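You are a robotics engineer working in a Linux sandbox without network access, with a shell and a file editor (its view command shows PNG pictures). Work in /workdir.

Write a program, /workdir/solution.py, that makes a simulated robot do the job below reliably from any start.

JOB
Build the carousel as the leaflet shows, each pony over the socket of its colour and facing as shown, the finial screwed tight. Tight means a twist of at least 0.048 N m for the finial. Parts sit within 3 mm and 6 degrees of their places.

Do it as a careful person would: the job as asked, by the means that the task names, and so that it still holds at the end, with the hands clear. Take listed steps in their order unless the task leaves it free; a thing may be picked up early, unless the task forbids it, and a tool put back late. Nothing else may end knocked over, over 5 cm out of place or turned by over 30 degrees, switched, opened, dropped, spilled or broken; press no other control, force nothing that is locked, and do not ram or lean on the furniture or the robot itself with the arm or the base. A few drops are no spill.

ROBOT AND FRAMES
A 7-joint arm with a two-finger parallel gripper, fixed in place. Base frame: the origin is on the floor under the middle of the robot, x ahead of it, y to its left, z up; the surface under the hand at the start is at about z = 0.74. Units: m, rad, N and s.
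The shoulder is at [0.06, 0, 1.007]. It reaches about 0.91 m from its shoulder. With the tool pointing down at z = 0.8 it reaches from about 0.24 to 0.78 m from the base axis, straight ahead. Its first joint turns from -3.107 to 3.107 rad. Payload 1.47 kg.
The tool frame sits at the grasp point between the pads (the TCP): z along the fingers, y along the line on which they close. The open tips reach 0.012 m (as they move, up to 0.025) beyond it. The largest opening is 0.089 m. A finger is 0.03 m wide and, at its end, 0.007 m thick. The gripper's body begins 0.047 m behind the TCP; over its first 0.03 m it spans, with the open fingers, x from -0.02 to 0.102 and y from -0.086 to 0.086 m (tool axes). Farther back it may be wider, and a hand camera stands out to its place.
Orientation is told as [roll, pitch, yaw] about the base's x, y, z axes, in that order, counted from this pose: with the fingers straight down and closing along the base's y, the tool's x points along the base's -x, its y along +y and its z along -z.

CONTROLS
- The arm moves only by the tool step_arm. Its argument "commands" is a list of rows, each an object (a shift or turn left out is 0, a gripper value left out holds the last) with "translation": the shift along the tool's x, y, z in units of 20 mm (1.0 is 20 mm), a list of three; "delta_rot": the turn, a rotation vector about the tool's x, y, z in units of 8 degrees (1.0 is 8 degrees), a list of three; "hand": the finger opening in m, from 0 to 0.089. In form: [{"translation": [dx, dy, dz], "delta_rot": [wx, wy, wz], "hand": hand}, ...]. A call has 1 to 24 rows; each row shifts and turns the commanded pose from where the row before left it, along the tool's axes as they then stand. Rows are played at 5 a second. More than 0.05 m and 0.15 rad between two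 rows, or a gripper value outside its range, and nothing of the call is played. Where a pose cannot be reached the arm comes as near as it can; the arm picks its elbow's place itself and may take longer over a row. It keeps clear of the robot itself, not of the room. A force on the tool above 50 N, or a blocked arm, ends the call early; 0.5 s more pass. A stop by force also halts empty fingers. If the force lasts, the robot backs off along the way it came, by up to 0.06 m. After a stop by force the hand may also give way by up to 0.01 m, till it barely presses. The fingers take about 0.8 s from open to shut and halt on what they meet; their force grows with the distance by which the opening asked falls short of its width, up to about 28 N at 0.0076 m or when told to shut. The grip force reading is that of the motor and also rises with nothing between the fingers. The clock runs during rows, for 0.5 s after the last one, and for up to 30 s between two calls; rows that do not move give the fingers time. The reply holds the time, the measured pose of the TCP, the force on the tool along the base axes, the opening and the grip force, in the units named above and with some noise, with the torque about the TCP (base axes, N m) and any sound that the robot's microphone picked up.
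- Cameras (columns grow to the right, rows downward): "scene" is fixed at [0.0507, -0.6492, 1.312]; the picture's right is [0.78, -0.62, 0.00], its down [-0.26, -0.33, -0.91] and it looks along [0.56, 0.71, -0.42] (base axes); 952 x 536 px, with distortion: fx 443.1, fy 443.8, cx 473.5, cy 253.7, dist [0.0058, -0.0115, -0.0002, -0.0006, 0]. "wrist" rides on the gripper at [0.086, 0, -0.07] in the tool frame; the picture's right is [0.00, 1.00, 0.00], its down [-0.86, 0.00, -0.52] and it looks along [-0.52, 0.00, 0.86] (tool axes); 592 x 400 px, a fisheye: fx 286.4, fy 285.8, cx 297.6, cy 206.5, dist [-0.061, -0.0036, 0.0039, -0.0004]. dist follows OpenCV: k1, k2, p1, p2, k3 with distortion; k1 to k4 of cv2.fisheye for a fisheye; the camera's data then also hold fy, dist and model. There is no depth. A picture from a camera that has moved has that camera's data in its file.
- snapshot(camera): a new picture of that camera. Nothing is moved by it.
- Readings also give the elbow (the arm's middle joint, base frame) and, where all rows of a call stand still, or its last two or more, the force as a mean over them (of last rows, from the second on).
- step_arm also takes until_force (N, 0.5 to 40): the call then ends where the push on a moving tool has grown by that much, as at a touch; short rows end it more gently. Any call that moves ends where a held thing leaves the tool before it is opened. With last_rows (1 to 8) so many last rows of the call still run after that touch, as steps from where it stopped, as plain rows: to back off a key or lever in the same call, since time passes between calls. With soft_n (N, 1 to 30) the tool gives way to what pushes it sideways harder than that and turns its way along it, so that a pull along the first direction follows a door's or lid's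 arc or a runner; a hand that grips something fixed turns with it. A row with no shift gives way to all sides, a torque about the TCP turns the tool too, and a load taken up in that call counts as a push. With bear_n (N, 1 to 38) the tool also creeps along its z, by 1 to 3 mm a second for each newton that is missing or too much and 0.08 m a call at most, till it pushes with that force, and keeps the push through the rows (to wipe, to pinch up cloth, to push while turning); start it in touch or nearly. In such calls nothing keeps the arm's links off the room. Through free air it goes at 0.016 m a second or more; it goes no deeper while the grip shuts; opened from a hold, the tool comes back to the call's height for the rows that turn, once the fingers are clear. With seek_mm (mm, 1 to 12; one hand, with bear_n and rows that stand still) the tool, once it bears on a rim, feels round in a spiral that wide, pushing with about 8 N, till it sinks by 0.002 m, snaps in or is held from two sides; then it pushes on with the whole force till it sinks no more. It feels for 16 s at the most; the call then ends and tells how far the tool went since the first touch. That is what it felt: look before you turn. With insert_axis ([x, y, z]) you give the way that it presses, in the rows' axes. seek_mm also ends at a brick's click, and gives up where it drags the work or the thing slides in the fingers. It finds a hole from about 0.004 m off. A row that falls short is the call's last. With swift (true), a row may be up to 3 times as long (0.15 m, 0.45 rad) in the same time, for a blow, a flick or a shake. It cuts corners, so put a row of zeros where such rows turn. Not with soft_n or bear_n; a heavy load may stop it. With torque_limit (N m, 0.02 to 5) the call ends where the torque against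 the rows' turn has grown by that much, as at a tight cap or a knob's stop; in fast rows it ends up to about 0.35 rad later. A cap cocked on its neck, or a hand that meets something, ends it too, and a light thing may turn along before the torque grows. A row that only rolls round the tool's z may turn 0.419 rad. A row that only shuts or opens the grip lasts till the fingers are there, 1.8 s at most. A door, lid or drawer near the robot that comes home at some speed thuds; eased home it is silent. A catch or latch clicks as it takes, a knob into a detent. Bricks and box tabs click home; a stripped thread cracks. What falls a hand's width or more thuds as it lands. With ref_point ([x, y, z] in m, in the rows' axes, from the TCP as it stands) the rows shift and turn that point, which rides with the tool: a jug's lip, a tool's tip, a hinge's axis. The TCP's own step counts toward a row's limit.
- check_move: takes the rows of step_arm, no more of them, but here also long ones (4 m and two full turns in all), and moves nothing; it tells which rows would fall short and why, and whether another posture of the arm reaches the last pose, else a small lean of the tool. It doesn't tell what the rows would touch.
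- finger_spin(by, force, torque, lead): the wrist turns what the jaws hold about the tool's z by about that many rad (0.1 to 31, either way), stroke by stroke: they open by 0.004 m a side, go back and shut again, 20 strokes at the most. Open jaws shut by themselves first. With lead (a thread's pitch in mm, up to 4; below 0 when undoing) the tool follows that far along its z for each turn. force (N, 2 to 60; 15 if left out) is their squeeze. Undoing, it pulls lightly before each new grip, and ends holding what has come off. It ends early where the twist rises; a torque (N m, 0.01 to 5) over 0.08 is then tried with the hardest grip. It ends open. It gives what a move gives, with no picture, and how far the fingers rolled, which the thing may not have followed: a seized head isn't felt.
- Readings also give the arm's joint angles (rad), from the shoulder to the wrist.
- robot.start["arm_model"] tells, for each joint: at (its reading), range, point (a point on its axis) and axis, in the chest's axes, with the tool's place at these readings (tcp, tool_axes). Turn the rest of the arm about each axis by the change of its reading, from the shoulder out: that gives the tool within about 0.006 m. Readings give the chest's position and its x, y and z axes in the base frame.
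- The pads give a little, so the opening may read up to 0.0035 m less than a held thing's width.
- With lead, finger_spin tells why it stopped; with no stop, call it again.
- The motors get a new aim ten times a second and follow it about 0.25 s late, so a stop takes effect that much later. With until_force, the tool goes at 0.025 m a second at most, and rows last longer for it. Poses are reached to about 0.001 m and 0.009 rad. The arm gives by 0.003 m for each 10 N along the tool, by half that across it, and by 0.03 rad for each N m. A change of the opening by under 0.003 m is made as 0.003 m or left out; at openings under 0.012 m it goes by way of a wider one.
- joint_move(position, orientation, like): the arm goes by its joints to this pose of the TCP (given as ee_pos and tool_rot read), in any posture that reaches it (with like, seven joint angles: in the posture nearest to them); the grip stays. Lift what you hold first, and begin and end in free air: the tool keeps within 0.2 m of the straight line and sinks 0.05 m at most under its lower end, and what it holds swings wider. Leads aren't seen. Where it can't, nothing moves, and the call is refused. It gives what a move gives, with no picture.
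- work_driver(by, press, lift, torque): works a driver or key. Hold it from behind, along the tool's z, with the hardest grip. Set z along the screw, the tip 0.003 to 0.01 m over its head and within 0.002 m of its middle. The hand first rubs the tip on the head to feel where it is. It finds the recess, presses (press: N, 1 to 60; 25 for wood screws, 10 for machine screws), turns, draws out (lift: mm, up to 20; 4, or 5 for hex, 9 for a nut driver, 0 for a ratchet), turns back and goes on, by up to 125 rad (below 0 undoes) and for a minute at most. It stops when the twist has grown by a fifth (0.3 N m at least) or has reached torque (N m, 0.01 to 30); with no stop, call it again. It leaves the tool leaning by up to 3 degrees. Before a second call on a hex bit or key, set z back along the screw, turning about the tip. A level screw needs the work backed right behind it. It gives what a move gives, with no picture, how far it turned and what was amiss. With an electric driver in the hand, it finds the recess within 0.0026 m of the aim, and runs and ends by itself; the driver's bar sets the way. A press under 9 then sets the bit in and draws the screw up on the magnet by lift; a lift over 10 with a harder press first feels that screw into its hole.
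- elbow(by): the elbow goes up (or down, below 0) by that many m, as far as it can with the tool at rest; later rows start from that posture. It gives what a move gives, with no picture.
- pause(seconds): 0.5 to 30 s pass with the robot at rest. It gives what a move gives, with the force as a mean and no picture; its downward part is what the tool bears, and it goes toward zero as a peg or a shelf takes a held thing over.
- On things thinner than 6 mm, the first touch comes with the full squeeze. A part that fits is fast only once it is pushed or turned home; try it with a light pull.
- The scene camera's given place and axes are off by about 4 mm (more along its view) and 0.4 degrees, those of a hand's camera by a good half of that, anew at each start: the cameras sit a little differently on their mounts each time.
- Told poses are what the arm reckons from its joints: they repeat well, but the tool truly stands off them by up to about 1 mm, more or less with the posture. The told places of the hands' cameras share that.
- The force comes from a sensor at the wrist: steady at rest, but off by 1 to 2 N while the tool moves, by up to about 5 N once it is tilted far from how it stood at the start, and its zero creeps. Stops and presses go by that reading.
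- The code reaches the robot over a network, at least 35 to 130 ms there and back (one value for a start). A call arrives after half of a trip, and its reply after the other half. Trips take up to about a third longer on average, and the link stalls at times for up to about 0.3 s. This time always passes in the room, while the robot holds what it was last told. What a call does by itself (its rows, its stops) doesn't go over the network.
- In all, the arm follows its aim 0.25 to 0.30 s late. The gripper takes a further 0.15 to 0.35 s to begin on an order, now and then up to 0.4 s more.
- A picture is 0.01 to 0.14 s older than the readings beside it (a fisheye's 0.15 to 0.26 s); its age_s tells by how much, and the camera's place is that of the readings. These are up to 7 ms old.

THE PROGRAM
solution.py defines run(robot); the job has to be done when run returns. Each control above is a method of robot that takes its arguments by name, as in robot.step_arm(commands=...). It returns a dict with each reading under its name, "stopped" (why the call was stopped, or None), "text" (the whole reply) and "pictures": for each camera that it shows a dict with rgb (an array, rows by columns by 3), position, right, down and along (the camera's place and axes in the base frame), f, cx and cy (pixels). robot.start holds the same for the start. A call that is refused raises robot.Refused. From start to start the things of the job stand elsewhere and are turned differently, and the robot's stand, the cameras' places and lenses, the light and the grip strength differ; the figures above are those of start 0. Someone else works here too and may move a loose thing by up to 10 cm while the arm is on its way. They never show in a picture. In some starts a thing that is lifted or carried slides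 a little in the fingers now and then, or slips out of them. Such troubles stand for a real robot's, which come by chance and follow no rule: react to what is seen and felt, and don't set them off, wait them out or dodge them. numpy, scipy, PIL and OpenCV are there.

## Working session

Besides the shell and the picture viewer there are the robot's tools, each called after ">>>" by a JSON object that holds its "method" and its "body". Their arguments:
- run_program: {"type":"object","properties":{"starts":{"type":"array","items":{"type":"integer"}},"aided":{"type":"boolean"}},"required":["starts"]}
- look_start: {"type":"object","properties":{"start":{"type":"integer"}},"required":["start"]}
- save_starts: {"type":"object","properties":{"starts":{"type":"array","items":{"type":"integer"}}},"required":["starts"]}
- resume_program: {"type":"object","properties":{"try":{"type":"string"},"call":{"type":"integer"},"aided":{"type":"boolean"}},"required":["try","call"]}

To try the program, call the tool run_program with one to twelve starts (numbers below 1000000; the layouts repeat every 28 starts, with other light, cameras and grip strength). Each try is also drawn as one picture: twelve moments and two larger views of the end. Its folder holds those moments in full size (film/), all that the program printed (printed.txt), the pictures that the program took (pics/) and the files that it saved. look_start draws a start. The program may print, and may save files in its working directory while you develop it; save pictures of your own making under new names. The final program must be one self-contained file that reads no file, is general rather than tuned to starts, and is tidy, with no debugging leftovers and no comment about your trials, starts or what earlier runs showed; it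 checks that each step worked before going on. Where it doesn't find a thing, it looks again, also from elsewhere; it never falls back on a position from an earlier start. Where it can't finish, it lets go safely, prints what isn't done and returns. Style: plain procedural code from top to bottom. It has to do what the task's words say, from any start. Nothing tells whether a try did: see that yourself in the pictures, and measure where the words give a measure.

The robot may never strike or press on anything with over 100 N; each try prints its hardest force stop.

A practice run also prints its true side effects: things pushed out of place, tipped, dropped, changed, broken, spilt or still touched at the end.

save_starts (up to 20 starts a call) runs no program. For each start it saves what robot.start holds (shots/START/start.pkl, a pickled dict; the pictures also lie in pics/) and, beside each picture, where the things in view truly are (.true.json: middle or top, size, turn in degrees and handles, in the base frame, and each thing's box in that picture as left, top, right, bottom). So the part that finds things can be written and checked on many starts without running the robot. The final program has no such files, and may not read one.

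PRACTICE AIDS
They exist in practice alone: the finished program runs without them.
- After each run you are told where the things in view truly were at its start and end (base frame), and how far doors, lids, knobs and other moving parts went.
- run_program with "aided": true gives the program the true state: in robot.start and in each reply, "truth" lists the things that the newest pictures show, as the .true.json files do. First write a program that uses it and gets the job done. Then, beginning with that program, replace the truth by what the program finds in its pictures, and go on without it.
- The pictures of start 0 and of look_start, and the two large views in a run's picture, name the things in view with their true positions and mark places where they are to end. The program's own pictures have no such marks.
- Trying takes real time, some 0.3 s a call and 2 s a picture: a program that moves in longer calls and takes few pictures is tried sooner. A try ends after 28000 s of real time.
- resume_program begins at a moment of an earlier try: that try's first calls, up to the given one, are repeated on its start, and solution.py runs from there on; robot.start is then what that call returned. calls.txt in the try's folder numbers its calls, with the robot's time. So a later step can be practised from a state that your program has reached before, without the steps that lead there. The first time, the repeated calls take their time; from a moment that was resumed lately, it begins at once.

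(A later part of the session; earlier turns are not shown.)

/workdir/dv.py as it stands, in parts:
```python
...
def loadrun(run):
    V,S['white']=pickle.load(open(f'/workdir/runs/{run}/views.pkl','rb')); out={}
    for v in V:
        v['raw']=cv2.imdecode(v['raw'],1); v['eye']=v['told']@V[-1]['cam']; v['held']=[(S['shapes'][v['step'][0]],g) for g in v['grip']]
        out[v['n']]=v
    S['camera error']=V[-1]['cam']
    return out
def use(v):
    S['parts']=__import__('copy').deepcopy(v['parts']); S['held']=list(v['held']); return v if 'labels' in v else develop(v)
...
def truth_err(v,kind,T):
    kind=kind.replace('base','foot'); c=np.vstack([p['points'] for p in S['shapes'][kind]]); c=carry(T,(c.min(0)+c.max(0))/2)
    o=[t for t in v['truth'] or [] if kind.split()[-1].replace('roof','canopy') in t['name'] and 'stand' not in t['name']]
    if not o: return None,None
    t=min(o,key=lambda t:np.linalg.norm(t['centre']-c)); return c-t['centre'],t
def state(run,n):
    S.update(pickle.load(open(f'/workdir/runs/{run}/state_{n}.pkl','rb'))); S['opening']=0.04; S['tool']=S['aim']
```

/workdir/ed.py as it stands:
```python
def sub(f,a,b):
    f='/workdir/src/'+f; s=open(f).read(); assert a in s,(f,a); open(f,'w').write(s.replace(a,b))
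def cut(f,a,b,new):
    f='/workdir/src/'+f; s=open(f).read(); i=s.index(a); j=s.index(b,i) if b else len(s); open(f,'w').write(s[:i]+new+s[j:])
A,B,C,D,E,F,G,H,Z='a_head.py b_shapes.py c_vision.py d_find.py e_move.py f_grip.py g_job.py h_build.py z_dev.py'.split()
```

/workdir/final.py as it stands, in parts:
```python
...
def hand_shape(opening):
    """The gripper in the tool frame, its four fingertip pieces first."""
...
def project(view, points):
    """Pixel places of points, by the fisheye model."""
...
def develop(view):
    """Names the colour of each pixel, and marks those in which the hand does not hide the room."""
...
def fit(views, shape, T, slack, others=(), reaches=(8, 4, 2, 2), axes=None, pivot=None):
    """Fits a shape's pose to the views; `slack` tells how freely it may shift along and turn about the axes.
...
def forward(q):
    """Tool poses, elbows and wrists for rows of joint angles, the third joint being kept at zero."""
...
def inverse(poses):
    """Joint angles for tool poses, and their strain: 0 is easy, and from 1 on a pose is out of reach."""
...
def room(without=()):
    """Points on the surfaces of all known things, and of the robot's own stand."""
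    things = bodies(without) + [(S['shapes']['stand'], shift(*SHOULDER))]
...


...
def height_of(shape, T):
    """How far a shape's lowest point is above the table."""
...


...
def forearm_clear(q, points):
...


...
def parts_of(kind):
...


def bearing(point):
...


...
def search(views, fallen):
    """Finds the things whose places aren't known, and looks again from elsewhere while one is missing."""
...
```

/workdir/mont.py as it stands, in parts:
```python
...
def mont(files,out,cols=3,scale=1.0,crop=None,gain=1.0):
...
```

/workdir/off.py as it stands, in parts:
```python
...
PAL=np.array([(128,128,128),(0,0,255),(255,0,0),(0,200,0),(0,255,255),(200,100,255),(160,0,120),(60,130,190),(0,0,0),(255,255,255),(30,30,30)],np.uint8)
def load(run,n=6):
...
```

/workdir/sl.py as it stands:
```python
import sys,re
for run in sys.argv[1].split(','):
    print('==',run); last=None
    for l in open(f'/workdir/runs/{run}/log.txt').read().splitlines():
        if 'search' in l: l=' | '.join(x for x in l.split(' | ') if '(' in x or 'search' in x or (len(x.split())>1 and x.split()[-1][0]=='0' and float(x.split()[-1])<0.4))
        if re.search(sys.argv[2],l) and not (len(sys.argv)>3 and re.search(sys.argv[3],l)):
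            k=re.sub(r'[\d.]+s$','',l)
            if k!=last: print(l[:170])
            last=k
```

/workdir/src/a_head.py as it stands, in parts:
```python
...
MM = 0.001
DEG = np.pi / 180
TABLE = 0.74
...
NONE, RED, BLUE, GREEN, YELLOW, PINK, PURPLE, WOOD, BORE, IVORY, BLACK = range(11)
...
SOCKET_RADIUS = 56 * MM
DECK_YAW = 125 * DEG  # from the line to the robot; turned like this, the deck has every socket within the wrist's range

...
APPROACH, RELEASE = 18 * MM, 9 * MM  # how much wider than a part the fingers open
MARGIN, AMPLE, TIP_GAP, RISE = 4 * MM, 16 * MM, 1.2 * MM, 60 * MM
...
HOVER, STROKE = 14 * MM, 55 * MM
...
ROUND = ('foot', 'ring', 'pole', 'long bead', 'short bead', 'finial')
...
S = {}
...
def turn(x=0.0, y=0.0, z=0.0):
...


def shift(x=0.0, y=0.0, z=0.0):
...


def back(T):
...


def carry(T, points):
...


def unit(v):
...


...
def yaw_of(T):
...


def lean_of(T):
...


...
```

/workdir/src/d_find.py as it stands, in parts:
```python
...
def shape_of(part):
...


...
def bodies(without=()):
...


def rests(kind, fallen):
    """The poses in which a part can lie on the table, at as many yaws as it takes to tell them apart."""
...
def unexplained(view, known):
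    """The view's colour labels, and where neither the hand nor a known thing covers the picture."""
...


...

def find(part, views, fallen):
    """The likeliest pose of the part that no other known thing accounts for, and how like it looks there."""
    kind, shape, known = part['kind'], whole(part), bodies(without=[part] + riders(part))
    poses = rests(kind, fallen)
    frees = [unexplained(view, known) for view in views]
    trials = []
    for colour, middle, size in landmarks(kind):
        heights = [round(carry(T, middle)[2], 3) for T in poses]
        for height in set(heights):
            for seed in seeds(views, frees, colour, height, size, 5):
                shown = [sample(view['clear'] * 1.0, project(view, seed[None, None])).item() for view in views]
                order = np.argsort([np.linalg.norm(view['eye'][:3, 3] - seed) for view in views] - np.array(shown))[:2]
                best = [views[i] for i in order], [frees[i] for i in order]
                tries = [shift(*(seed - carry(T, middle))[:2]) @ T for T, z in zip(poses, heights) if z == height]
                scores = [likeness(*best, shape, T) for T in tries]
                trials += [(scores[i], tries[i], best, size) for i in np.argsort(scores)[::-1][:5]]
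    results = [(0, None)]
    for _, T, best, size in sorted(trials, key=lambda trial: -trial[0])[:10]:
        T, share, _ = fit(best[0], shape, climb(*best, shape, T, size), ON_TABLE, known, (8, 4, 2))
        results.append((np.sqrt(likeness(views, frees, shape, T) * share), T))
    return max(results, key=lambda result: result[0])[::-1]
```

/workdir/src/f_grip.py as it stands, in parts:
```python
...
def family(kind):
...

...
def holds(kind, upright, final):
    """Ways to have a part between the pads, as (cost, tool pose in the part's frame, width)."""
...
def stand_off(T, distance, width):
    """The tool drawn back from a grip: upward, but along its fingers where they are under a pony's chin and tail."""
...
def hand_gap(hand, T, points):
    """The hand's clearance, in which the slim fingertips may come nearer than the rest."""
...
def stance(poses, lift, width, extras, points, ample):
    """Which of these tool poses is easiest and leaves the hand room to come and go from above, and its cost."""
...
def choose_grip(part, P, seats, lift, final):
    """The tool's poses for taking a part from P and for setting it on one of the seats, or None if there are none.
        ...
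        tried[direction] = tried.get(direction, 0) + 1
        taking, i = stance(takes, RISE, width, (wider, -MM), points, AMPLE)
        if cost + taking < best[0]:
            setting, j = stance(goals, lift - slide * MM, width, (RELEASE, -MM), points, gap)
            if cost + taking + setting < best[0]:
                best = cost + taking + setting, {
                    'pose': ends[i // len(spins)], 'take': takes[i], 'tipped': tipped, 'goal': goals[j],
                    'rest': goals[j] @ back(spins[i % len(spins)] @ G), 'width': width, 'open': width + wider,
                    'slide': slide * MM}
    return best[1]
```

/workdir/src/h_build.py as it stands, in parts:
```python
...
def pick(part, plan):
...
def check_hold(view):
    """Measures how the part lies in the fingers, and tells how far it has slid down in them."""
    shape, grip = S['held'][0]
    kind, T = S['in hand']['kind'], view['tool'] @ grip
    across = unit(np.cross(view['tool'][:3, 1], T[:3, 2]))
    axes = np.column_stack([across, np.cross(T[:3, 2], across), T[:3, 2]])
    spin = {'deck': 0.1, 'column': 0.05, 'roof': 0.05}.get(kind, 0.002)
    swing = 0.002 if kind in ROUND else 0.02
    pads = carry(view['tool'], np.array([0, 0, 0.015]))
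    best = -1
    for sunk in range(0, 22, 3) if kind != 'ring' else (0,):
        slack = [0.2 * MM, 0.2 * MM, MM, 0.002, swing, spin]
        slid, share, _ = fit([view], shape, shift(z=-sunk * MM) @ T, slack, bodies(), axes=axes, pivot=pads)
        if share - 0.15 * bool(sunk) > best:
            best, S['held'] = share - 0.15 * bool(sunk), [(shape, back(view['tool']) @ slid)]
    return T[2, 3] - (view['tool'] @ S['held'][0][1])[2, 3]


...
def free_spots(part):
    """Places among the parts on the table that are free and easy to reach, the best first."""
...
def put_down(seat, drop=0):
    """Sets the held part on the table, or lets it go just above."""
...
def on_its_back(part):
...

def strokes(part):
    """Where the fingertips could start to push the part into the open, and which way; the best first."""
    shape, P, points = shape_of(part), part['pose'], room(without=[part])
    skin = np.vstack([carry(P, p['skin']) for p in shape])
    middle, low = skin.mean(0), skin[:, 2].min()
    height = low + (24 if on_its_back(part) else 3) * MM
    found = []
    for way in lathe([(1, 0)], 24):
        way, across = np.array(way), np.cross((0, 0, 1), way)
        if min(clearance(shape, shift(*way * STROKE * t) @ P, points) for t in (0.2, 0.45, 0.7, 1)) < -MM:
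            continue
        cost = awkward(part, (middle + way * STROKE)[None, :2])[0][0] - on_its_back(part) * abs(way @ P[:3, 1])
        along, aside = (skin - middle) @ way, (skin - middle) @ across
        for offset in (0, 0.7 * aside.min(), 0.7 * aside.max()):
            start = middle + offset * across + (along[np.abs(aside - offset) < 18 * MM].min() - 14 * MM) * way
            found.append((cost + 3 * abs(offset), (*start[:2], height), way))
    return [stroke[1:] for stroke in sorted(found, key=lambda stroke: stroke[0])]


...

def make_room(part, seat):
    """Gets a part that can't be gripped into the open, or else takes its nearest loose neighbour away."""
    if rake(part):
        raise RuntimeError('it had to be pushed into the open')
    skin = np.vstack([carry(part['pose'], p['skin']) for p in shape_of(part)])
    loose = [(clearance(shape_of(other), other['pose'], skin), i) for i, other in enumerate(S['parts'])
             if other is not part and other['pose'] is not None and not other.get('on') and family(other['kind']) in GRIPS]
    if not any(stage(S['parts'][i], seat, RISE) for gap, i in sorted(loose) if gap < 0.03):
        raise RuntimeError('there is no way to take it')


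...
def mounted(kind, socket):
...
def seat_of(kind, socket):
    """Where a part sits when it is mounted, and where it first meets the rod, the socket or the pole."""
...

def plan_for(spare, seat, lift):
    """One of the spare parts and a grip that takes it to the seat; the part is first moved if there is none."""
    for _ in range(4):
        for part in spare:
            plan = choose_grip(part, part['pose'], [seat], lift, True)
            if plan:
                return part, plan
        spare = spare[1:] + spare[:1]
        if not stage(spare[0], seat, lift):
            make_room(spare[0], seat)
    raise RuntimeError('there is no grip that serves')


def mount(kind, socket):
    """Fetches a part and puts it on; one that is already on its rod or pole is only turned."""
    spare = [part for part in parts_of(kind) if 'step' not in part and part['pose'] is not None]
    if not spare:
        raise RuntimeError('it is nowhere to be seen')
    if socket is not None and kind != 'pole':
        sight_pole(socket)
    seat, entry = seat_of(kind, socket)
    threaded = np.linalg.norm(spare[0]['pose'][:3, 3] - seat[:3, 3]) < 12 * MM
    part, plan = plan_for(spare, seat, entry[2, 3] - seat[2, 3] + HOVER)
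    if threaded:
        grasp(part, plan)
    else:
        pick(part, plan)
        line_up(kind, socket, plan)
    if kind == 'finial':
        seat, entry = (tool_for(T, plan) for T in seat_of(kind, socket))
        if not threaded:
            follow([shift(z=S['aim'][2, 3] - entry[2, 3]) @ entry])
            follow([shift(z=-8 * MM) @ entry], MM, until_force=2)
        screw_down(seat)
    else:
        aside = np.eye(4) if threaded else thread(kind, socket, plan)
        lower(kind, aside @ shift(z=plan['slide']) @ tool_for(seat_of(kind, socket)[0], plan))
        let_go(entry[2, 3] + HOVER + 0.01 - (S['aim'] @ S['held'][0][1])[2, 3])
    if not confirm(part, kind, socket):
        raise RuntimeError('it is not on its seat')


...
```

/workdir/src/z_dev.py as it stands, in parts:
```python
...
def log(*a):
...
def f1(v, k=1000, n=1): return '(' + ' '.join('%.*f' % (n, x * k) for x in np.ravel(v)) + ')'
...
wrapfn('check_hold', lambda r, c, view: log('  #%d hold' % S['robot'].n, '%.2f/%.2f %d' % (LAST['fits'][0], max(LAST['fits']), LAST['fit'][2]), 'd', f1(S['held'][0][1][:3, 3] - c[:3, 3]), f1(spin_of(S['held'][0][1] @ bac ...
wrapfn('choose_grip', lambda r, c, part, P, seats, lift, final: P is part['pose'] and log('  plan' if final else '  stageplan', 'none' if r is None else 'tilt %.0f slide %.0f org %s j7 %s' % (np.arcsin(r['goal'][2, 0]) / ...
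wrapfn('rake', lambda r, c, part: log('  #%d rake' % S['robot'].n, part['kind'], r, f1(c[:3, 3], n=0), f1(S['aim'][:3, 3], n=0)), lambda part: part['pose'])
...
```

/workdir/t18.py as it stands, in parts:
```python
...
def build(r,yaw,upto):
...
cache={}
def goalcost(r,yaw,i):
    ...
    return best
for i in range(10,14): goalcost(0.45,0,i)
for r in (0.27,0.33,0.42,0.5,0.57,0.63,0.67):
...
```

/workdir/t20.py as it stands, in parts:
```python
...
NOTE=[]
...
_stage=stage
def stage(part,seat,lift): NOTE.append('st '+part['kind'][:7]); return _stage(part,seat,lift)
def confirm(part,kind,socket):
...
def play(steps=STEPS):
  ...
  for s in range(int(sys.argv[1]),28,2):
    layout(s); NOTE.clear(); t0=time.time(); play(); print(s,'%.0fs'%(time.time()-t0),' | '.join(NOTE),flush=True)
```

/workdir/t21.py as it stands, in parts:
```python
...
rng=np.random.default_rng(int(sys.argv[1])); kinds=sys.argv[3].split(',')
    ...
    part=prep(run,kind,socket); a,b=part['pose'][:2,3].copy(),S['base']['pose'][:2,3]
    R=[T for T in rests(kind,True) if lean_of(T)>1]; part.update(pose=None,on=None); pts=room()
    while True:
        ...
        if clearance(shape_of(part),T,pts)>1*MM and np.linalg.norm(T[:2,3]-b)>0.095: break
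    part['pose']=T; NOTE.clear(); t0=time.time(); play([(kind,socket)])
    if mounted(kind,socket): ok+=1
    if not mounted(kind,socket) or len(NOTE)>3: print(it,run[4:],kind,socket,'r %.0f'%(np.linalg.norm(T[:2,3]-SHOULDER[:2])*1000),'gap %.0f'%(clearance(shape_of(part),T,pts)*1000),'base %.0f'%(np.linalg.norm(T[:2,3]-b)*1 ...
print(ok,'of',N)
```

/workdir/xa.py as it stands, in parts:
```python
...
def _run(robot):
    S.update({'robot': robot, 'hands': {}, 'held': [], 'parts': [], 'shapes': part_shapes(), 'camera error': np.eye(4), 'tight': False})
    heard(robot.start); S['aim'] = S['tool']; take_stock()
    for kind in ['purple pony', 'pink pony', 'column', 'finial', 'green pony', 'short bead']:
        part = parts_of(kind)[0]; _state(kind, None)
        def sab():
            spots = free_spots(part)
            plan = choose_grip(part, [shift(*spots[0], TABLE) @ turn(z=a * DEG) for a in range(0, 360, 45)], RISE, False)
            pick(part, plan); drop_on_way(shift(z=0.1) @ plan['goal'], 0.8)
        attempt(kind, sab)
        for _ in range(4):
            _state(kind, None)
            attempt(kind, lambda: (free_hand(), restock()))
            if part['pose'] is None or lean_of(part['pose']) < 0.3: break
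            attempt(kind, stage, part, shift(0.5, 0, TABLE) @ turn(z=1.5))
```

```bash
cd /workdir && cat > t25.py <<'E'
exec(open('dv.py').read())
E_={}
for run in sorted(os.listdir('runs')):
    if run[:3] in ('012','013','015'):
        V,white=pickle.load(open(f'runs/{run}/views.pkl','rb')); S['white']=white; last=None
        for v in V:
            if v['grip'] and v['tool'][2,3]>0.83 and v['step']!=last and v['step'][0]!='deck':
                last=v['step']; kind=v['step'][0]; shape=S['shapes'][kind]
                v['raw']=cv2.imdecode(v['raw'],1); v['eye']=v['told']@v['cam']; v['held']=[(shape,v['grip'][0])]; use(v)
                T=v['tool']@v['grip'][0]; e0=truth_err(v,kind,T)[0]
                if e0 is None or np.linalg.norm(e0)>0.0045 or abs(e0[2])>0.003: continue
                across=unit(np.cross(v['tool'][:3,1],T[:3,2])); axes=np.column_stack([across,np.cross(T[:3,2],across),T[:3,2]]); pads=carry(v['tool'],np.array([0,0,0.015]))
                spin={'column':0.05,'roof':0.05}.get(kind,0.002); swing=0.002 if kind in ROUND else 0.02; row=[np.hypot(*e0[:2])]
                for a,b,c,re in ((.2,.2,.002,(8,4,2,2)),(.2,.2,.002,(14,8,4,2,2)),(1,.3,.004,(14,8,4,2,2))):
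                    F,sh,n=fit([v],shape,T,[a*MM,b*MM,MM,c,swing,spin],bodies(),re,axes,pads); row.append(np.hypot(*truth_err(v,kind,F)[0][:2]))
                E_.setdefault(family(kind),[]).append(row)
for k,r in E_.items(): r=np.array(r)*1000; print(k,len(r),'rms',np.sqrt((r**2).mean(0)),'max',r.max(0))
E
python3 t25.py
```

```text
ring 14 rms [1.31 1.3  1.31 1.26] max [3.65 3.63 3.66 3.66]
pole 45 rms [1.2  1.22 1.22 1.15] max [2.9  2.89 2.89 2.53]
long bead 18 rms [0.83 0.77 0.77 0.97] max [1.77 1.68 1.68 1.59]
short bead 19 rms [1.01 1.   1.   1.08] max [2.08 2.05 2.05 1.97]
pony 17 rms [1.13 1.15 1.14 0.94] max [2.77 2.56 2.55 1.77]
column 3 rms [0.48 0.58 0.59 1.17] max [0.65 0.65 0.65 1.61]
```

```bash
cd /workdir && python3 - <<'E'
from ed import *
cut(H,"        slack = [0.2 * MM, 0.2 * MM, MM, 0.002, swing, spin]","        if share - 0.15","""        slid, share, _ = fit([view], shape, shift(z=-sunk * MM) @ T, slack, bodies(), (14, 8, 4, 2, 2), axes, pads)
""")
sub(H,"    pads = carry(view['tool']","    slack = [0.7 * MM, 0.3 * MM, MM, 0.004, swing, spin]\n    pads = carry(view['tool']")
E
cat > t26.py <<'E'
exec(open('t18.py').read().split("for i in range(10,14)")[0].replace("print(","(lambda *a:0)("))
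for i in range(10,14): goalcost(0.45,0,i)
for r in (0.24,0.27,0.29,0.31,0.33,0.35):
    print(r,' '.join('%d:%s'%(yaw,''.join('.' if goalcost(r,yaw,i)<999 else 'pkgy'[i-10] for i in range(10,14))) for yaw in (75,90,105,120,135,150,270,285,300,315,330)))
build(0.31,307,11); seat,entry=seat_of('pink pony',1); lift=entry[2,3]-seat[2,3]+HOVER
for c,gap,G,w in cache[11]:
    q,st=inverse([seat@G,shift(z=lift)@seat@G]); print(st,q[0],np.hypot(*forward(q)[2][0,:2]),forearm_clear(q[:1],room()))
E
python3 t26.py
```

```text
0.24 75:.k.. 90:.... 105:...y 120:...y 135:...y 150:...y 270:...y 285:...y 300:...y 315:.k.y 330:.k.y
0.27 75:.... 90:.... 105:.... 120:.... 135:...y 150:...y 270:...y 285:...y 300:...y 315:.k.. 330:.k..
0.29 75:.... 90:.... 105:.... 120:.... 135:.... 150:...y 270:...y 285:...y 300:.... 315:.... 330:.k..
0.31 75:.... 90:.... 105:.... 120:.... 135:.... 150:.... 270:...y 285:...y 300:.... 315:.... 330:....
0.33 75:.... 90:.... 105:.... 120:.... 135:.... 150:.... 270:...y 285:.... 300:.... 315:.... 330:....
0.35 75:.... 90:.... 105:.... 120:.... 135:.... 150:.... 270:.... 285:.... 300:.... 315:.... 330:....
[0.43 0.02] [ 0.19 -0.23  0.    2.7  -0.13  0.64 -1.92] 0.31776005837985605 True
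[0.55 0.1 ] [ 0.22 -0.24  0.    2.73 -0.28  0.61 -1.77] 0.3098913572647705 True
[0.35 0.46] [ 0.75  0.1   0.    2.68 -1.28  1.12 -0.4 ] 0.3219325470330592 True
[0.56 0.43] [ 0.75  0.03  0.    2.69 -1.25  1.14  2.68] 0.31784094163873167 True
```

```bash
cd /workdir && python3 sl.py 015_start22 'STEP pink|plan|!!!|measure (pink|base)' | awk '/STEP pink/{c++} c>=2' | cut -c1-130 | head -14; cat > t27.py <<'E'
exec(open('t20.py').read().split("if __name__")[0])
import re
n=int(re.findall(r'STEP pink pony 1 #(\d+)',open('runs/015_start22/log.txt').read())[4]); state('015_start22',n)
kind='pink pony'; part=parts_of(kind)[0]; seat,entry=seat_of(kind,1); lift=entry[2,3]-seat[2,3]+HOVER
print(f1(S['base']['pose'][:3,3]),(yaw_of(S['base']['pose'])-bearing(S['base']['pose'][:3,3]))/DEG,[round(lean_of(mounted('pole',i)['pose'])/DEG,1) for i in range(4)])
points=room(without=[part]); spike=carry(back(seat),points); spike=spike[(np.hypot(spike[:,0],spike[:,1])<0.11)&(spike[:,2]>0)]
print(sorted([(round(hand_gap(hand_shape(w+RELEASE),G,spike)*1000,1),round(yaw_of(G)/DEG),round(np.arcsin(G[2,0])/DEG),f1(G[:3,3],n=0)) for c,G,w in holds(kind,True,True)])[-5:])
E
python3 t27.py
```

```text
STEP pink pony 1 #1315 t=2318 real=1879
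STEP pink pony 1 #1339 t=2347 real=1900
  #1347 measure base True 0.83 428 d (-0.4 0.2 -0.0) -0.5 err(-1.6 -0.4 0.7) tilt 0/0.0
  plan none 0.7s
  stageplan tilt 10 slide 0 org (-15 16 17) j7 (2.2 2.4) 2.1s
  stageplan tilt 10 slide 0 org (-15 16 17) j7 (2.2 2.2) 0.3s
  stageplan tilt 10 slide 0 org (-15 16 17) j7 (2.2 2.1) 0.3s
  stageplan none 0.1s
  stageplan tilt 10 slide 0 org (-15 16 17) j7 (2.2 2.4) 0.3s
  #1354 measure pink pony True 0.72 134 d (-0.1 0.6 -0.0) -0.4 err(-1.1 -0.9 0.0) tilt 90/90.0 dyaw 0
  plan none 0.4s
  stageplan tilt 10 slide 0 org (-15 15 17) j7 (2.4 2.4) 0.2s
  stageplan tilt 10 slide 0 org (-15 15 17) j7 (2.4 2.2) 0.2s
  stageplan tilt 10 slide 0 org (-15 15 17) j7 (2.4 2.1) 0.2s
(369.8 25.5 740.3) -53.209072933682506 [np.float64(0.3), np.float64(0.4), np.float64(0.4), np.float64(3.6)]
[(np.float64(4.5), 0, -10, '(26 0 55)'), (np.float64(4.9), 0, -60, '(35 0 42)'), (np.float64(4.9), 0, -60, '(35 0 48)'), (np.float64(5.1), 0, -5, '(25 0 55)'), (np.float64(5.3), 0, -60, '(35 0 30)')]
```

```bash
cd /workdir && awk '/STEP pink/{c++} c>=3 && c<=5' runs/015_start22/log.txt | grep -v "stageplan none" | awk '/stageplan/{l=$0;next} {if(l)print l; l=""; print}' | grep -v "search\|base\|pole\|step" | cut -c1-120 | head -24
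```

```text
STEP pink pony 1 #1339 t=2347 real=1900
  plan none 0.7s
  stageplan tilt 10 slide 0 org (-15 16 17) j7 (2.2 2.4) 0.3s
  #1354 measure pink pony True 0.72 134 d (-0.1 0.6 -0.0) -0.4 err(-1.1 -0.9 0.0) tilt 90/90.0 dyaw 0
  #1363 hold 0.84/0.84 123 d (0.2 0.7 0.2) (-0.3 0.1 -0.1) w 32.0 err(-2.4 -0.6 0.4) tilt 90/90.2 dyaw -1
  plan none 0.4s
  stageplan tilt 55 slide 0 org (-9 -4 29) j7 (0.3 -2.7) 0.2s
  #1375 measure pink pony True 0.70 325 d (1.1 1.1 -0.1) -0.1 err(-0.8 -1.0 -0.0) tilt 90/90.0 dyaw -1
  #1385 hold 0.62/0.66 135 d (1.2 0.1 -0.4) (0.0 -0.6 0.0) w 54.4 err(0.1 0.7 0.4) tilt 1/0.6 dyaw 0
  plan none 0.7s
  stageplan tilt -5 slide 0 org (2 0 37) j7 (0.5 0.5) 2.8s
  #1395 measure pink pony True 0.85 183 d (-0.7 -1.6 -0.0) 1.6 err(-0.4 -0.4 -0.0) tilt 0/0.0 dyaw -0
  #1404 hold 0.72/0.72 107 d (0.2 0.2 0.4) (-0.0 0.8 0.1) w 16.0 err(-1.0 0.1 -0.6) tilt 0/0.8 dyaw 0
  plan none 0.5s
  stageplan tilt -5 slide 0 org (2 0 37) j7 (0.5 0.5) 0.4s
  #1412 measure pink pony True 0.84 184 d (0.7 -0.5 -0.0) 0.3 err(-1.0 -0.2 -0.0) tilt 0/0.0 dyaw 0
  #1421 hold 0.59/0.59 110 d (0.0 0.6 -0.1) (0.0 0.3 0.1) w 16.0 err(-0.7 -0.6 -0.0) tilt 0/0.3 dyaw 0
!!! #1424 pink pony there is no grip that serves
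STEP pink pony 1 #1424 t=2497 real=2013
STEP pink pony 1 #1448 t=2528 real=2033
  plan none 0.6s
  stageplan tilt -5 slide 0 org (2 0 37) j7 (0.5 0.5) 0.5s
  #1462 measure pink pony True 0.83 193 d (-0.2 -0.0 -0.0) -0.9 err(-0.9 -0.1 -0.0) tilt 0/0.0 dyaw -1
  #1471 hold 0.59/0.61 109 d (0.0 0.5 -0.4) (-0.0 -0.1 0.1) w 16.0 err(-0.9 -0.3 0.1) tilt 0/0.1 dyaw -0
```

```bash
cd /workdir && cat >> t27.py <<'E'
print(f1(part['pose'][:3,3]),lean_of(part['pose']),yaw_of(part['pose'])/DEG,yaw_of(seat)/DEG)
for c,G,w in holds(kind,True,True):
    gap=hand_gap(hand_shape(w+RELEASE),G,spike)
    if gap>MARGIN and G[2,0]>-0.5:
        T=seat@G; h=hand_shape(w+RELEASE); q,st=inverse([T,shift(z=lift)@T])
        print(stance([part['pose']@G],RISE,w,(APPROACH,-MM),points,AMPLE),stance([T],lift,w,(RELEASE,-MM),points,gap),st,forearm_clear(q[:1],points))
        for pose in [T]+[shift(z=lift*t)@T for t in (.25,.6,1)]+[stand_off(T,.045,w)]:
            print('  ',[(p['kind'],round(hand_gap(h,pose,np.vstack([carry(p['pose'],x['skin']) for x in shape_of(p)]))*1000,1)) for p in S['parts'] if p['pose'] is not None and p is not part and hand_gap(h,pose,np.vstack([carry(p['pose'],x['skin']) for x in shape_of(p)]))<6*MM],round(hand_gap(hand_shape(w-MM),pose,points)*1000,1))
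E
python3 t27.py | tail -13 | sed 's/np.float64//g'
```

```text
(504.3 -118.4 740.0) 0.0 132.28486801458897 131.49228631559546
(inf, None) ((9.916102434172856), np.int64(0)) [0.53 0.09] True
   [('pole', (4.5))] 4.5
   [] 9.7
   [] 12.1
   [] 16.0
   [] 10.4
(inf, None) ((7.92053174535322), np.int64(0)) [0.41 0.01] True
   [('base', (5.1))] 5.1
   [('base', (4.9))] 4.9
   [] 9.7
   [] 16.0
   [('base', (5.2))] 5.2
```

```bash
cd /workdir && python3 - <<'E'
from ed import *
cut(H,"def stage(","def strokes",'''def moves(part, P, spots):
    """Grips that take a part from P to one of the spots: first those that set it upright, then the others."""
    lying = shift(-P[0, 3], -P[1, 3], -height_of(shape_of(part), P)) @ P
    around = [turn(z=a * DEG) for a in range(0, 360, 30)]
    poses = [] if part['kind'] == 'pole' else [[shift(z=TABLE) @ T for T in around[:1 if part['kind'] in ROUND else None]]]
    if lean_of(P) > 20 * DEG:
        poses.append([T @ lying for T in around])
    for seats in ([shift(*spot) @ T for T in turned] for turned in poses for spot in spots):
        while seats and (plan := choose_grip(part, P, seats, RISE, False)):
            yield plan
            del seats[plan['choice']]


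def stage(part, serves=lambda T: True):
    """Moves a part to a free place, if possible to one that serves for what comes next. False if it can't."""
    plans = moves(part, part['pose'], free_spots(part))
    first = None if on_its_back(part) else next(plans, None)
    if first:
        plan = next((plan for plan in chain([first], plans) if serves(shift(z=-plan['slide']) @ plan['rest'])), first)
        pick(part, plan)
        put_down(plan['rest'], plan['slide'])
    return bool(first)


''')
sub(F,"'slide': slide * MM}","'slide': slide * MM, 'choice': j // len(spins)}")
sub(H,"def make_room(part, seat):","def make_room(part):")
sub(H,"stage(S['parts'][i], seat, RISE)","stage(S['parts'][i])")
cut(H,"def plan_for(","def mount(",'''def plan_for(spare, seat, lift):
    """One of the spare parts and a grip that takes it to the seat; the part is first moved if there is none."""
    def serves(T):
        if part['kind'] == 'pole' or lean_of(T) < 20 * DEG:
            return choose_grip(part, T, [seat], lift, True)
        return choose_grip(part, T, [shift(*T[:2, 3], TABLE) @ turn(z=a * DEG) for a in range(0, 360, 30)], RISE, False)

    for _ in range(5):
        for part in spare:
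            plan = choose_grip(part, part['pose'], [seat], lift, True)
            if plan:
                return part, plan
        spare = spare[1:] + spare[:1]
        part = spare[0]
        if not stage(part, serves):
            make_room(part)
    raise RuntimeError('there is no grip that serves')


''')
sub(A,"DECK_YAW = 125 * DEG","DECK_YAW = 122 * DEG")
sub(Z,"P is part['pose'] and log(","P is part['pose'] and (final or r) and log(")
E
sed -i "s/^def stage(part,seat,lift).*/def stage(part,*a): NOTE.append('st '+part['kind'][:7]); return _stage(part,*a)/" t20.py
python3 - <<'E'
s=open('/workdir/t21.py').read()
s=s.replace("if lean_of(T)>1]","if lean_of(T)>1 and (abs(T[2,1])>.5 or rng.random()<.1 or 'pony' not in kind)]")
s=s.replace("NOTE.clear(); t0=time.time(); play([(kind,socket)])","""NOTE.clear(); t0=time.time()
    for _ in range(3):
        P0=part['pose']; play([(kind,socket)])
        if part['pose'] is not None or mounted(kind,socket) or 'pushed' not in NOTE[-1]: break
        part['pose']=shift(*WAY[-1]*STROKE)@RK[-1]; NOTE[-1]='rake'
        if on_its_back(part): part['pose']=shift(*part['pose'][:2,3])@[T for T in rests(kind,True) if abs(T[2,1])>.5][0]""")
s=s.replace("ok=0;","""WAY=[]; RK=[]; _strokes=strokes
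def strokes(part):
    RK.append(part['pose'])
    for a,w in _strokes(part): WAY.append(w); yield a,w
ok=0;""").replace("or len(NOTE)>3:","or len(NOTE)>3 or 'rake' in NOTE:").replace("len(NOTE)-1,NOTE[-1][-28:]","[n[-24:] for n in NOTE if n[:2]!='st' or n[3:]!=kind[:7]]")
open('/workdir/t21.py','w').write(s)
E
export OMP_NUM_THREADS=1 OPENBLAS_NUM_THREADS=1; (timeout 560 python3 t21.py 4 36 pole,pony > o0.txt 2>&1 & timeout 560 python3 t21.py 3 30 bead,column,finial > o1.txt 2>&1; wait); cat o0.txt o1.txt
```

```text
4 start5 purple pony 0 r 521 gap 2 base 104 17s ['rake']
6 start11 pink pony 1 r 754 gap 30 base 431 13s ['rake']
11 start13 pole 0 r 670 gap 4 base 214 18s ['ere is no way to take it']
33 start9 pole 3 r 731 gap 17 base 202 16s ['rake']
35 of 36
5 start3 finial None r 453 gap 30 base 143 13s ['rake']
9 start9 short bead 1 r 742 gap 8 base 218 64s ['st yellow ']
19 start13 finial None r 545 gap 3 base 109 15s ['ere is no way to take it']
25 start9 long bead 0 r 813 gap 30 base 312 23s ['rake', 'rake', 'rake']
28 of 30
```

```bash
cd /workdir && cat > slips.py <<'E'
import glob,re,pickle,sys,numpy as np
for d in sorted(glob.glob('/workdir/runs/0*_start*')):
    if int(d.split('/')[-1][:3])<int(sys.argv[1]): continue
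    try: L=open(d+'/log.txt').read().splitlines()
    except: continue
    calls={int(l.split()[0]):float(l.split()[1]) for l in open(d+'/calls.txt') if l[0].isdigit()}; out=[]; lastm=0; holds=0
    for i,l in enumerate(L):
        m=re.match(r'  #(\d+) measure (?!base|foot)',l)
        if m: lastm=int(m[1])
        if l.startswith('STEP'): n0=int(re.search(r'#(\d+)',l)[1])
        if ' hold ' in l:
            holds+=1; dz=np.linalg.norm([float(x) for x in re.search(r' d \((.*?)\)',l)[1].split()])
            if dz>4.5: out.append('slide %.0f'%dz)
        if l.startswith('!!!') and 'slipped' in l:
            n=int(l.split()[1][1:]); m=re.search(r'#%d .* at \((.*?)\).*?(row \d+|$)'%n,L[i-1]+L[i-2]); b=pickle.load(open(d+'/state_%d.pkl'%n0,'rb'))['base']['pose'][:2,3]*1000
            p=np.array([float(x) for x in m[1].split()]) if m else np.zeros(3)
            out.append('%s +%dcalls z%.0f base%.0f'%(l.split()[2],n-lastm,p[2],np.linalg.norm(p[:2]-b)))
    if holds>3: print(d.split('/')[-1],holds,' | '.join(out))
E
python3 slips.py 11
```

```text
012_start0 10 slide 8 | slide 6
012_start16 16 slide 7 | slide 7
012_start2 15 slide 8 | slide 6
012_start9 11 slide 11
013_start0 13 slide 15
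013_start11 39 
013_start2 17 roof +4calls z818 base399
013_start9 19 
014_start4 5 
015_start11 11 
015_start22 39 deck +5calls z837 base373 | deck +6calls z1050 base313 | deck +6calls z1028 base298 | pole +6calls z1078 base280 | slide 17 | short +5calls z829 base204 | pink +6calls z929 base221
015_start3 5 
015_start5 6 
```

```bash
cd /workdir && cat > t28.py <<'E'
exec(open('dv.py').read())
import re
for run in ('015_start5','015_start3','015_start11','015_start22'):
  V=loadrun(run); txt=open(f'runs/{run}/log.txt').read()
  for n in [int(m) for m in re.findall(r'#(\d+) search .*\| pole ',txt)][:3]:
    n0=max(int(m) for m in re.findall(r'STEP.*#(\d+)',txt) if int(m)<n); state(run,n0)
    ns=[m for m in sorted(V) if n0<m<=n]; views=[develop(V[m]) for m in ns]
    part=[p for p in parts_of('pole') if p['pose'] is None][0]; out=''
    tr=[t for v in views for t in v['truth'] if t['name']=='carousel pole' and t['tilt']>45][-1]
    for k in (6,len(views))[:1+(len(views)>6)]:
      for relabel in (0,1):
        vs=[{**v,'labels':np.where((v['labels']==WOOD)&relabel,YELLOW,v['labels']).astype(np.uint8)} for v in views[:k]]
        T,s=find(part,vs,True); out+=' | %.2f %s'%(s,'' if T is None else f1(carry(T,np.array([0,0,.052]))[:2]-tr['centre'][:2],n=0))
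    part['pose']=shift(*tr['centre'][:2])@turn(z=tr['yaw']*DEG)@shift(-.052)@rests('pole',True)[0]
    other={'kind':'pole','pose':None}
    T,s=find(other,vs,True)
    print(run,n,out,' false %.2f'%s)
E
python3 t28.py
```

```text
015_start5 199  | 0.71 (0 -0) | 0.42 (-145 -969)  false 0.42
015_start5 300  | 0.75 (129 -5) | 0.40 (-73 -831) | 0.73 (129 -5) | 0.40 (-73 -831)  false 0.40
015_start5 426  | 0.62 (84 303) | 0.37 (-73 -831) | 0.49 (84 302) | 0.23 (-554 -654)  false 0.23
015_start3 198  | 0.69 (-1 2) | 0.42 (-38 -766) | 0.69 (-1 2) | 0.42 (-38 -766)  false 0.42
015_start11 267  | 0.56 (1 -0) | 0.55 (-244 -856)  false 0.55
015_start11 402  | 0.73 (1 -0) | 0.49 (-44 -759) | 0.73 (1 -0) | 0.49 (-44 -759)  false 0.49
015_start22 490  | 0.46 (-1 1) | 0.32 (-812 578)  false 0.32
015_start22 687  | 0.75 (374 -184) | 0.31 (-603 578)  false 0.31
015_start22 747  | 0.54 (194 233) | 0.32 (-603 572)  false 0.32
```

```bash
cd /workdir && cat > t28.py <<'E'
exec(open('dv.py').read())
import re
run='015_start5'; V=loadrun(run); txt=open(f'runs/{run}/log.txt').read()
for n in (426,480):
    n0=max(int(m) for m in re.findall(r'STEP.*#(\d+)',txt) if int(m)<n); state(run,n0)
    ns=[m for m in sorted(V) if n0<m<=n]; views=[develop(V[m]) for m in ns]
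    part=[p for p in parts_of('pole') if p['pose'] is None][0]; print(ns,[f1(p['pose'][:3,3],n=0) for p in parts_of('pole') if p['pose'] is not None])
    T,s=find(part,views,True); print(s,T is not None and f1(carry(T,np.array([0,0,.052]))))
T=shift(.502,.61)@turn(z=55*DEG)@shift(-.052)@rests('pole',True)[0]; ims=[]
for v in views:
    u=project(v,np.array([.502,.61,.744])).astype(int); r=50
    if r<u[0]<592-r and r<u[1]<400-r and len(ims)<6:
        w=np.s_[u[1]-r:u[1]+r,u[0]-r:u[0]+r]; fr=unexplained(v,bodies())
        ims.append(np.vstack([cv2.resize(np.clip(v['rgb'][w]*1.3,0,255).astype(np.uint8)[:,:,::-1],(200,200)),cv2.resize(PAL[v['labels'][w]]//(2-fr[w][...,None]).astype(np.uint8),(200,200),interpolation=0)]))
mont(ims,'v/a.png',6)
E
python3 t28.py
```

```text
[364, 368, 372, 377, 381, 385, 389, 393, 397, 402, 406, 410, 414, 418, 422, 426] ['(417 306 775)', '(373 371 775)', '(483 350 775)']
0.4885042104591972 (502.4 608.3 744.0)
[431, 435, 439, 443, 447, 451, 456, 460, 464, 468, 472, 476, 480] ['(418 305 775)', '(374 371 775)', '(484 350 775)']
0 False
```

View /workdir/v/a.png

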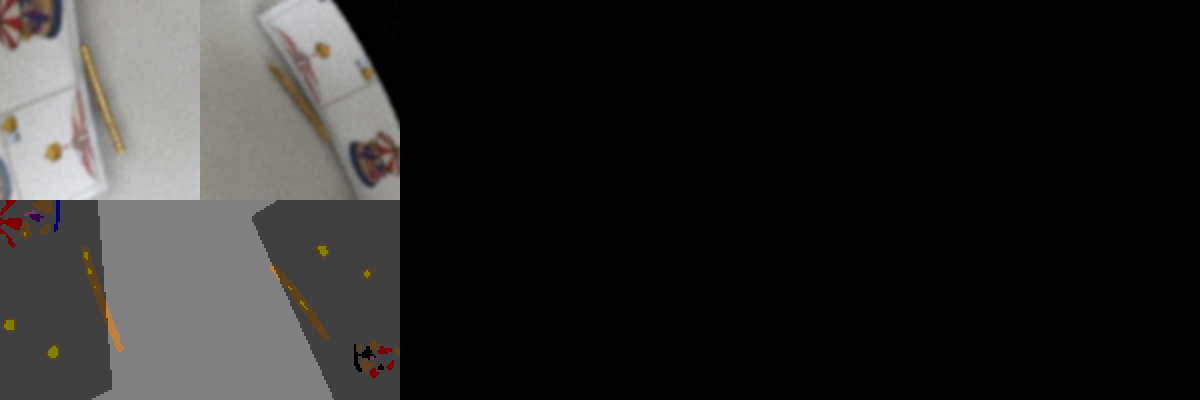

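```bash
cd /workdir && python3 - <<'E'
from ed import *
sub(D,"def find(part, views, fallen):",'''def gilded(view):
    """The view with its thin wood-coloured streaks called yellow: from afar, a pole looks as pale as wood."""
    warm = np.isin(view['labels'], (WOOD, YELLOW)).astype(np.uint8)
    thin = warm > cv2.morphologyEx(warm, cv2.MORPH_OPEN, np.ones((9, 9)))
    return {**view, 'labels': np.where(thin, np.uint8(YELLOW), view['labels'])}


def find(part, views, fallen):''')
sub(D,"    poses = rests(kind, fallen)\n    frees","    poses = rests(kind, fallen)\n    views = [gilded(view) for view in views] if kind == 'pole' else views\n    frees")
E
cat > t28.py <<'E'
exec(open('dv.py').read())
import re
g=gilded
for run in ('015_start5','015_start3','015_start11','015_start22'):
  V=loadrun(run); txt=open(f'runs/{run}/log.txt').read()
  for n in [int(m) for m in re.findall(r'#(\d+) search .*\| pole ',txt)][:4]:
    n0=max(int(m) for m in re.findall(r'STEP.*#(\d+)',txt) if int(m)<n); state(run,n0)
    ns=[m for m in sorted(V) if n0<m<=n and V[m]['tool'][2,3]>1.03]; views=[develop(V[m]) for m in ns]
    part=[p for p in parts_of('pole') if p['pose'] is None][0]; out=''
    for gilded in (lambda v:v,g):
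        T,s=find(part,views,True); out+=' | %.2f %s'%(s,'' if T is None else f1(carry(T,np.array([0,0,.052]))[:2],n=0))
    part['pose']=T
    print(run,n,out,' next %.2f'%find({'kind':'pole','pose':None},views,True)[1])
E
python3 t28.py
```

```text
015_start5 199  | 0.71 (489 444) | 0.47 (303 -485)  next 0.40
015_start5 300  | 0.62 (548 301) | 0.33 (-217 837)  next 0.38
015_start5 426  | 0.00  | 0.32 (-134 -345)  next 0.31
015_start5 480  | 0.00  | 0.30 (-296 -502)  next 0.34
015_start3 198  | 0.56 (392 229) | 0.31 (606 -256)  next 0.30
015_start11 267  | 0.56 (564 353) | 0.50 (241 -495)  next 0.47
015_start11 402  | 0.62 (362 256) | 0.45 (339 -607)  next 0.42
015_start22 490  | 0.46 (541 73) | 0.31 (-286 552)  next 0.31
015_start22 687  | 0.75 (708 -116) | 0.33 (81 -376)  next 0.36
015_start22 747  | 0.54 (528 301) | 0.46 (301 798)  next 0.36
```

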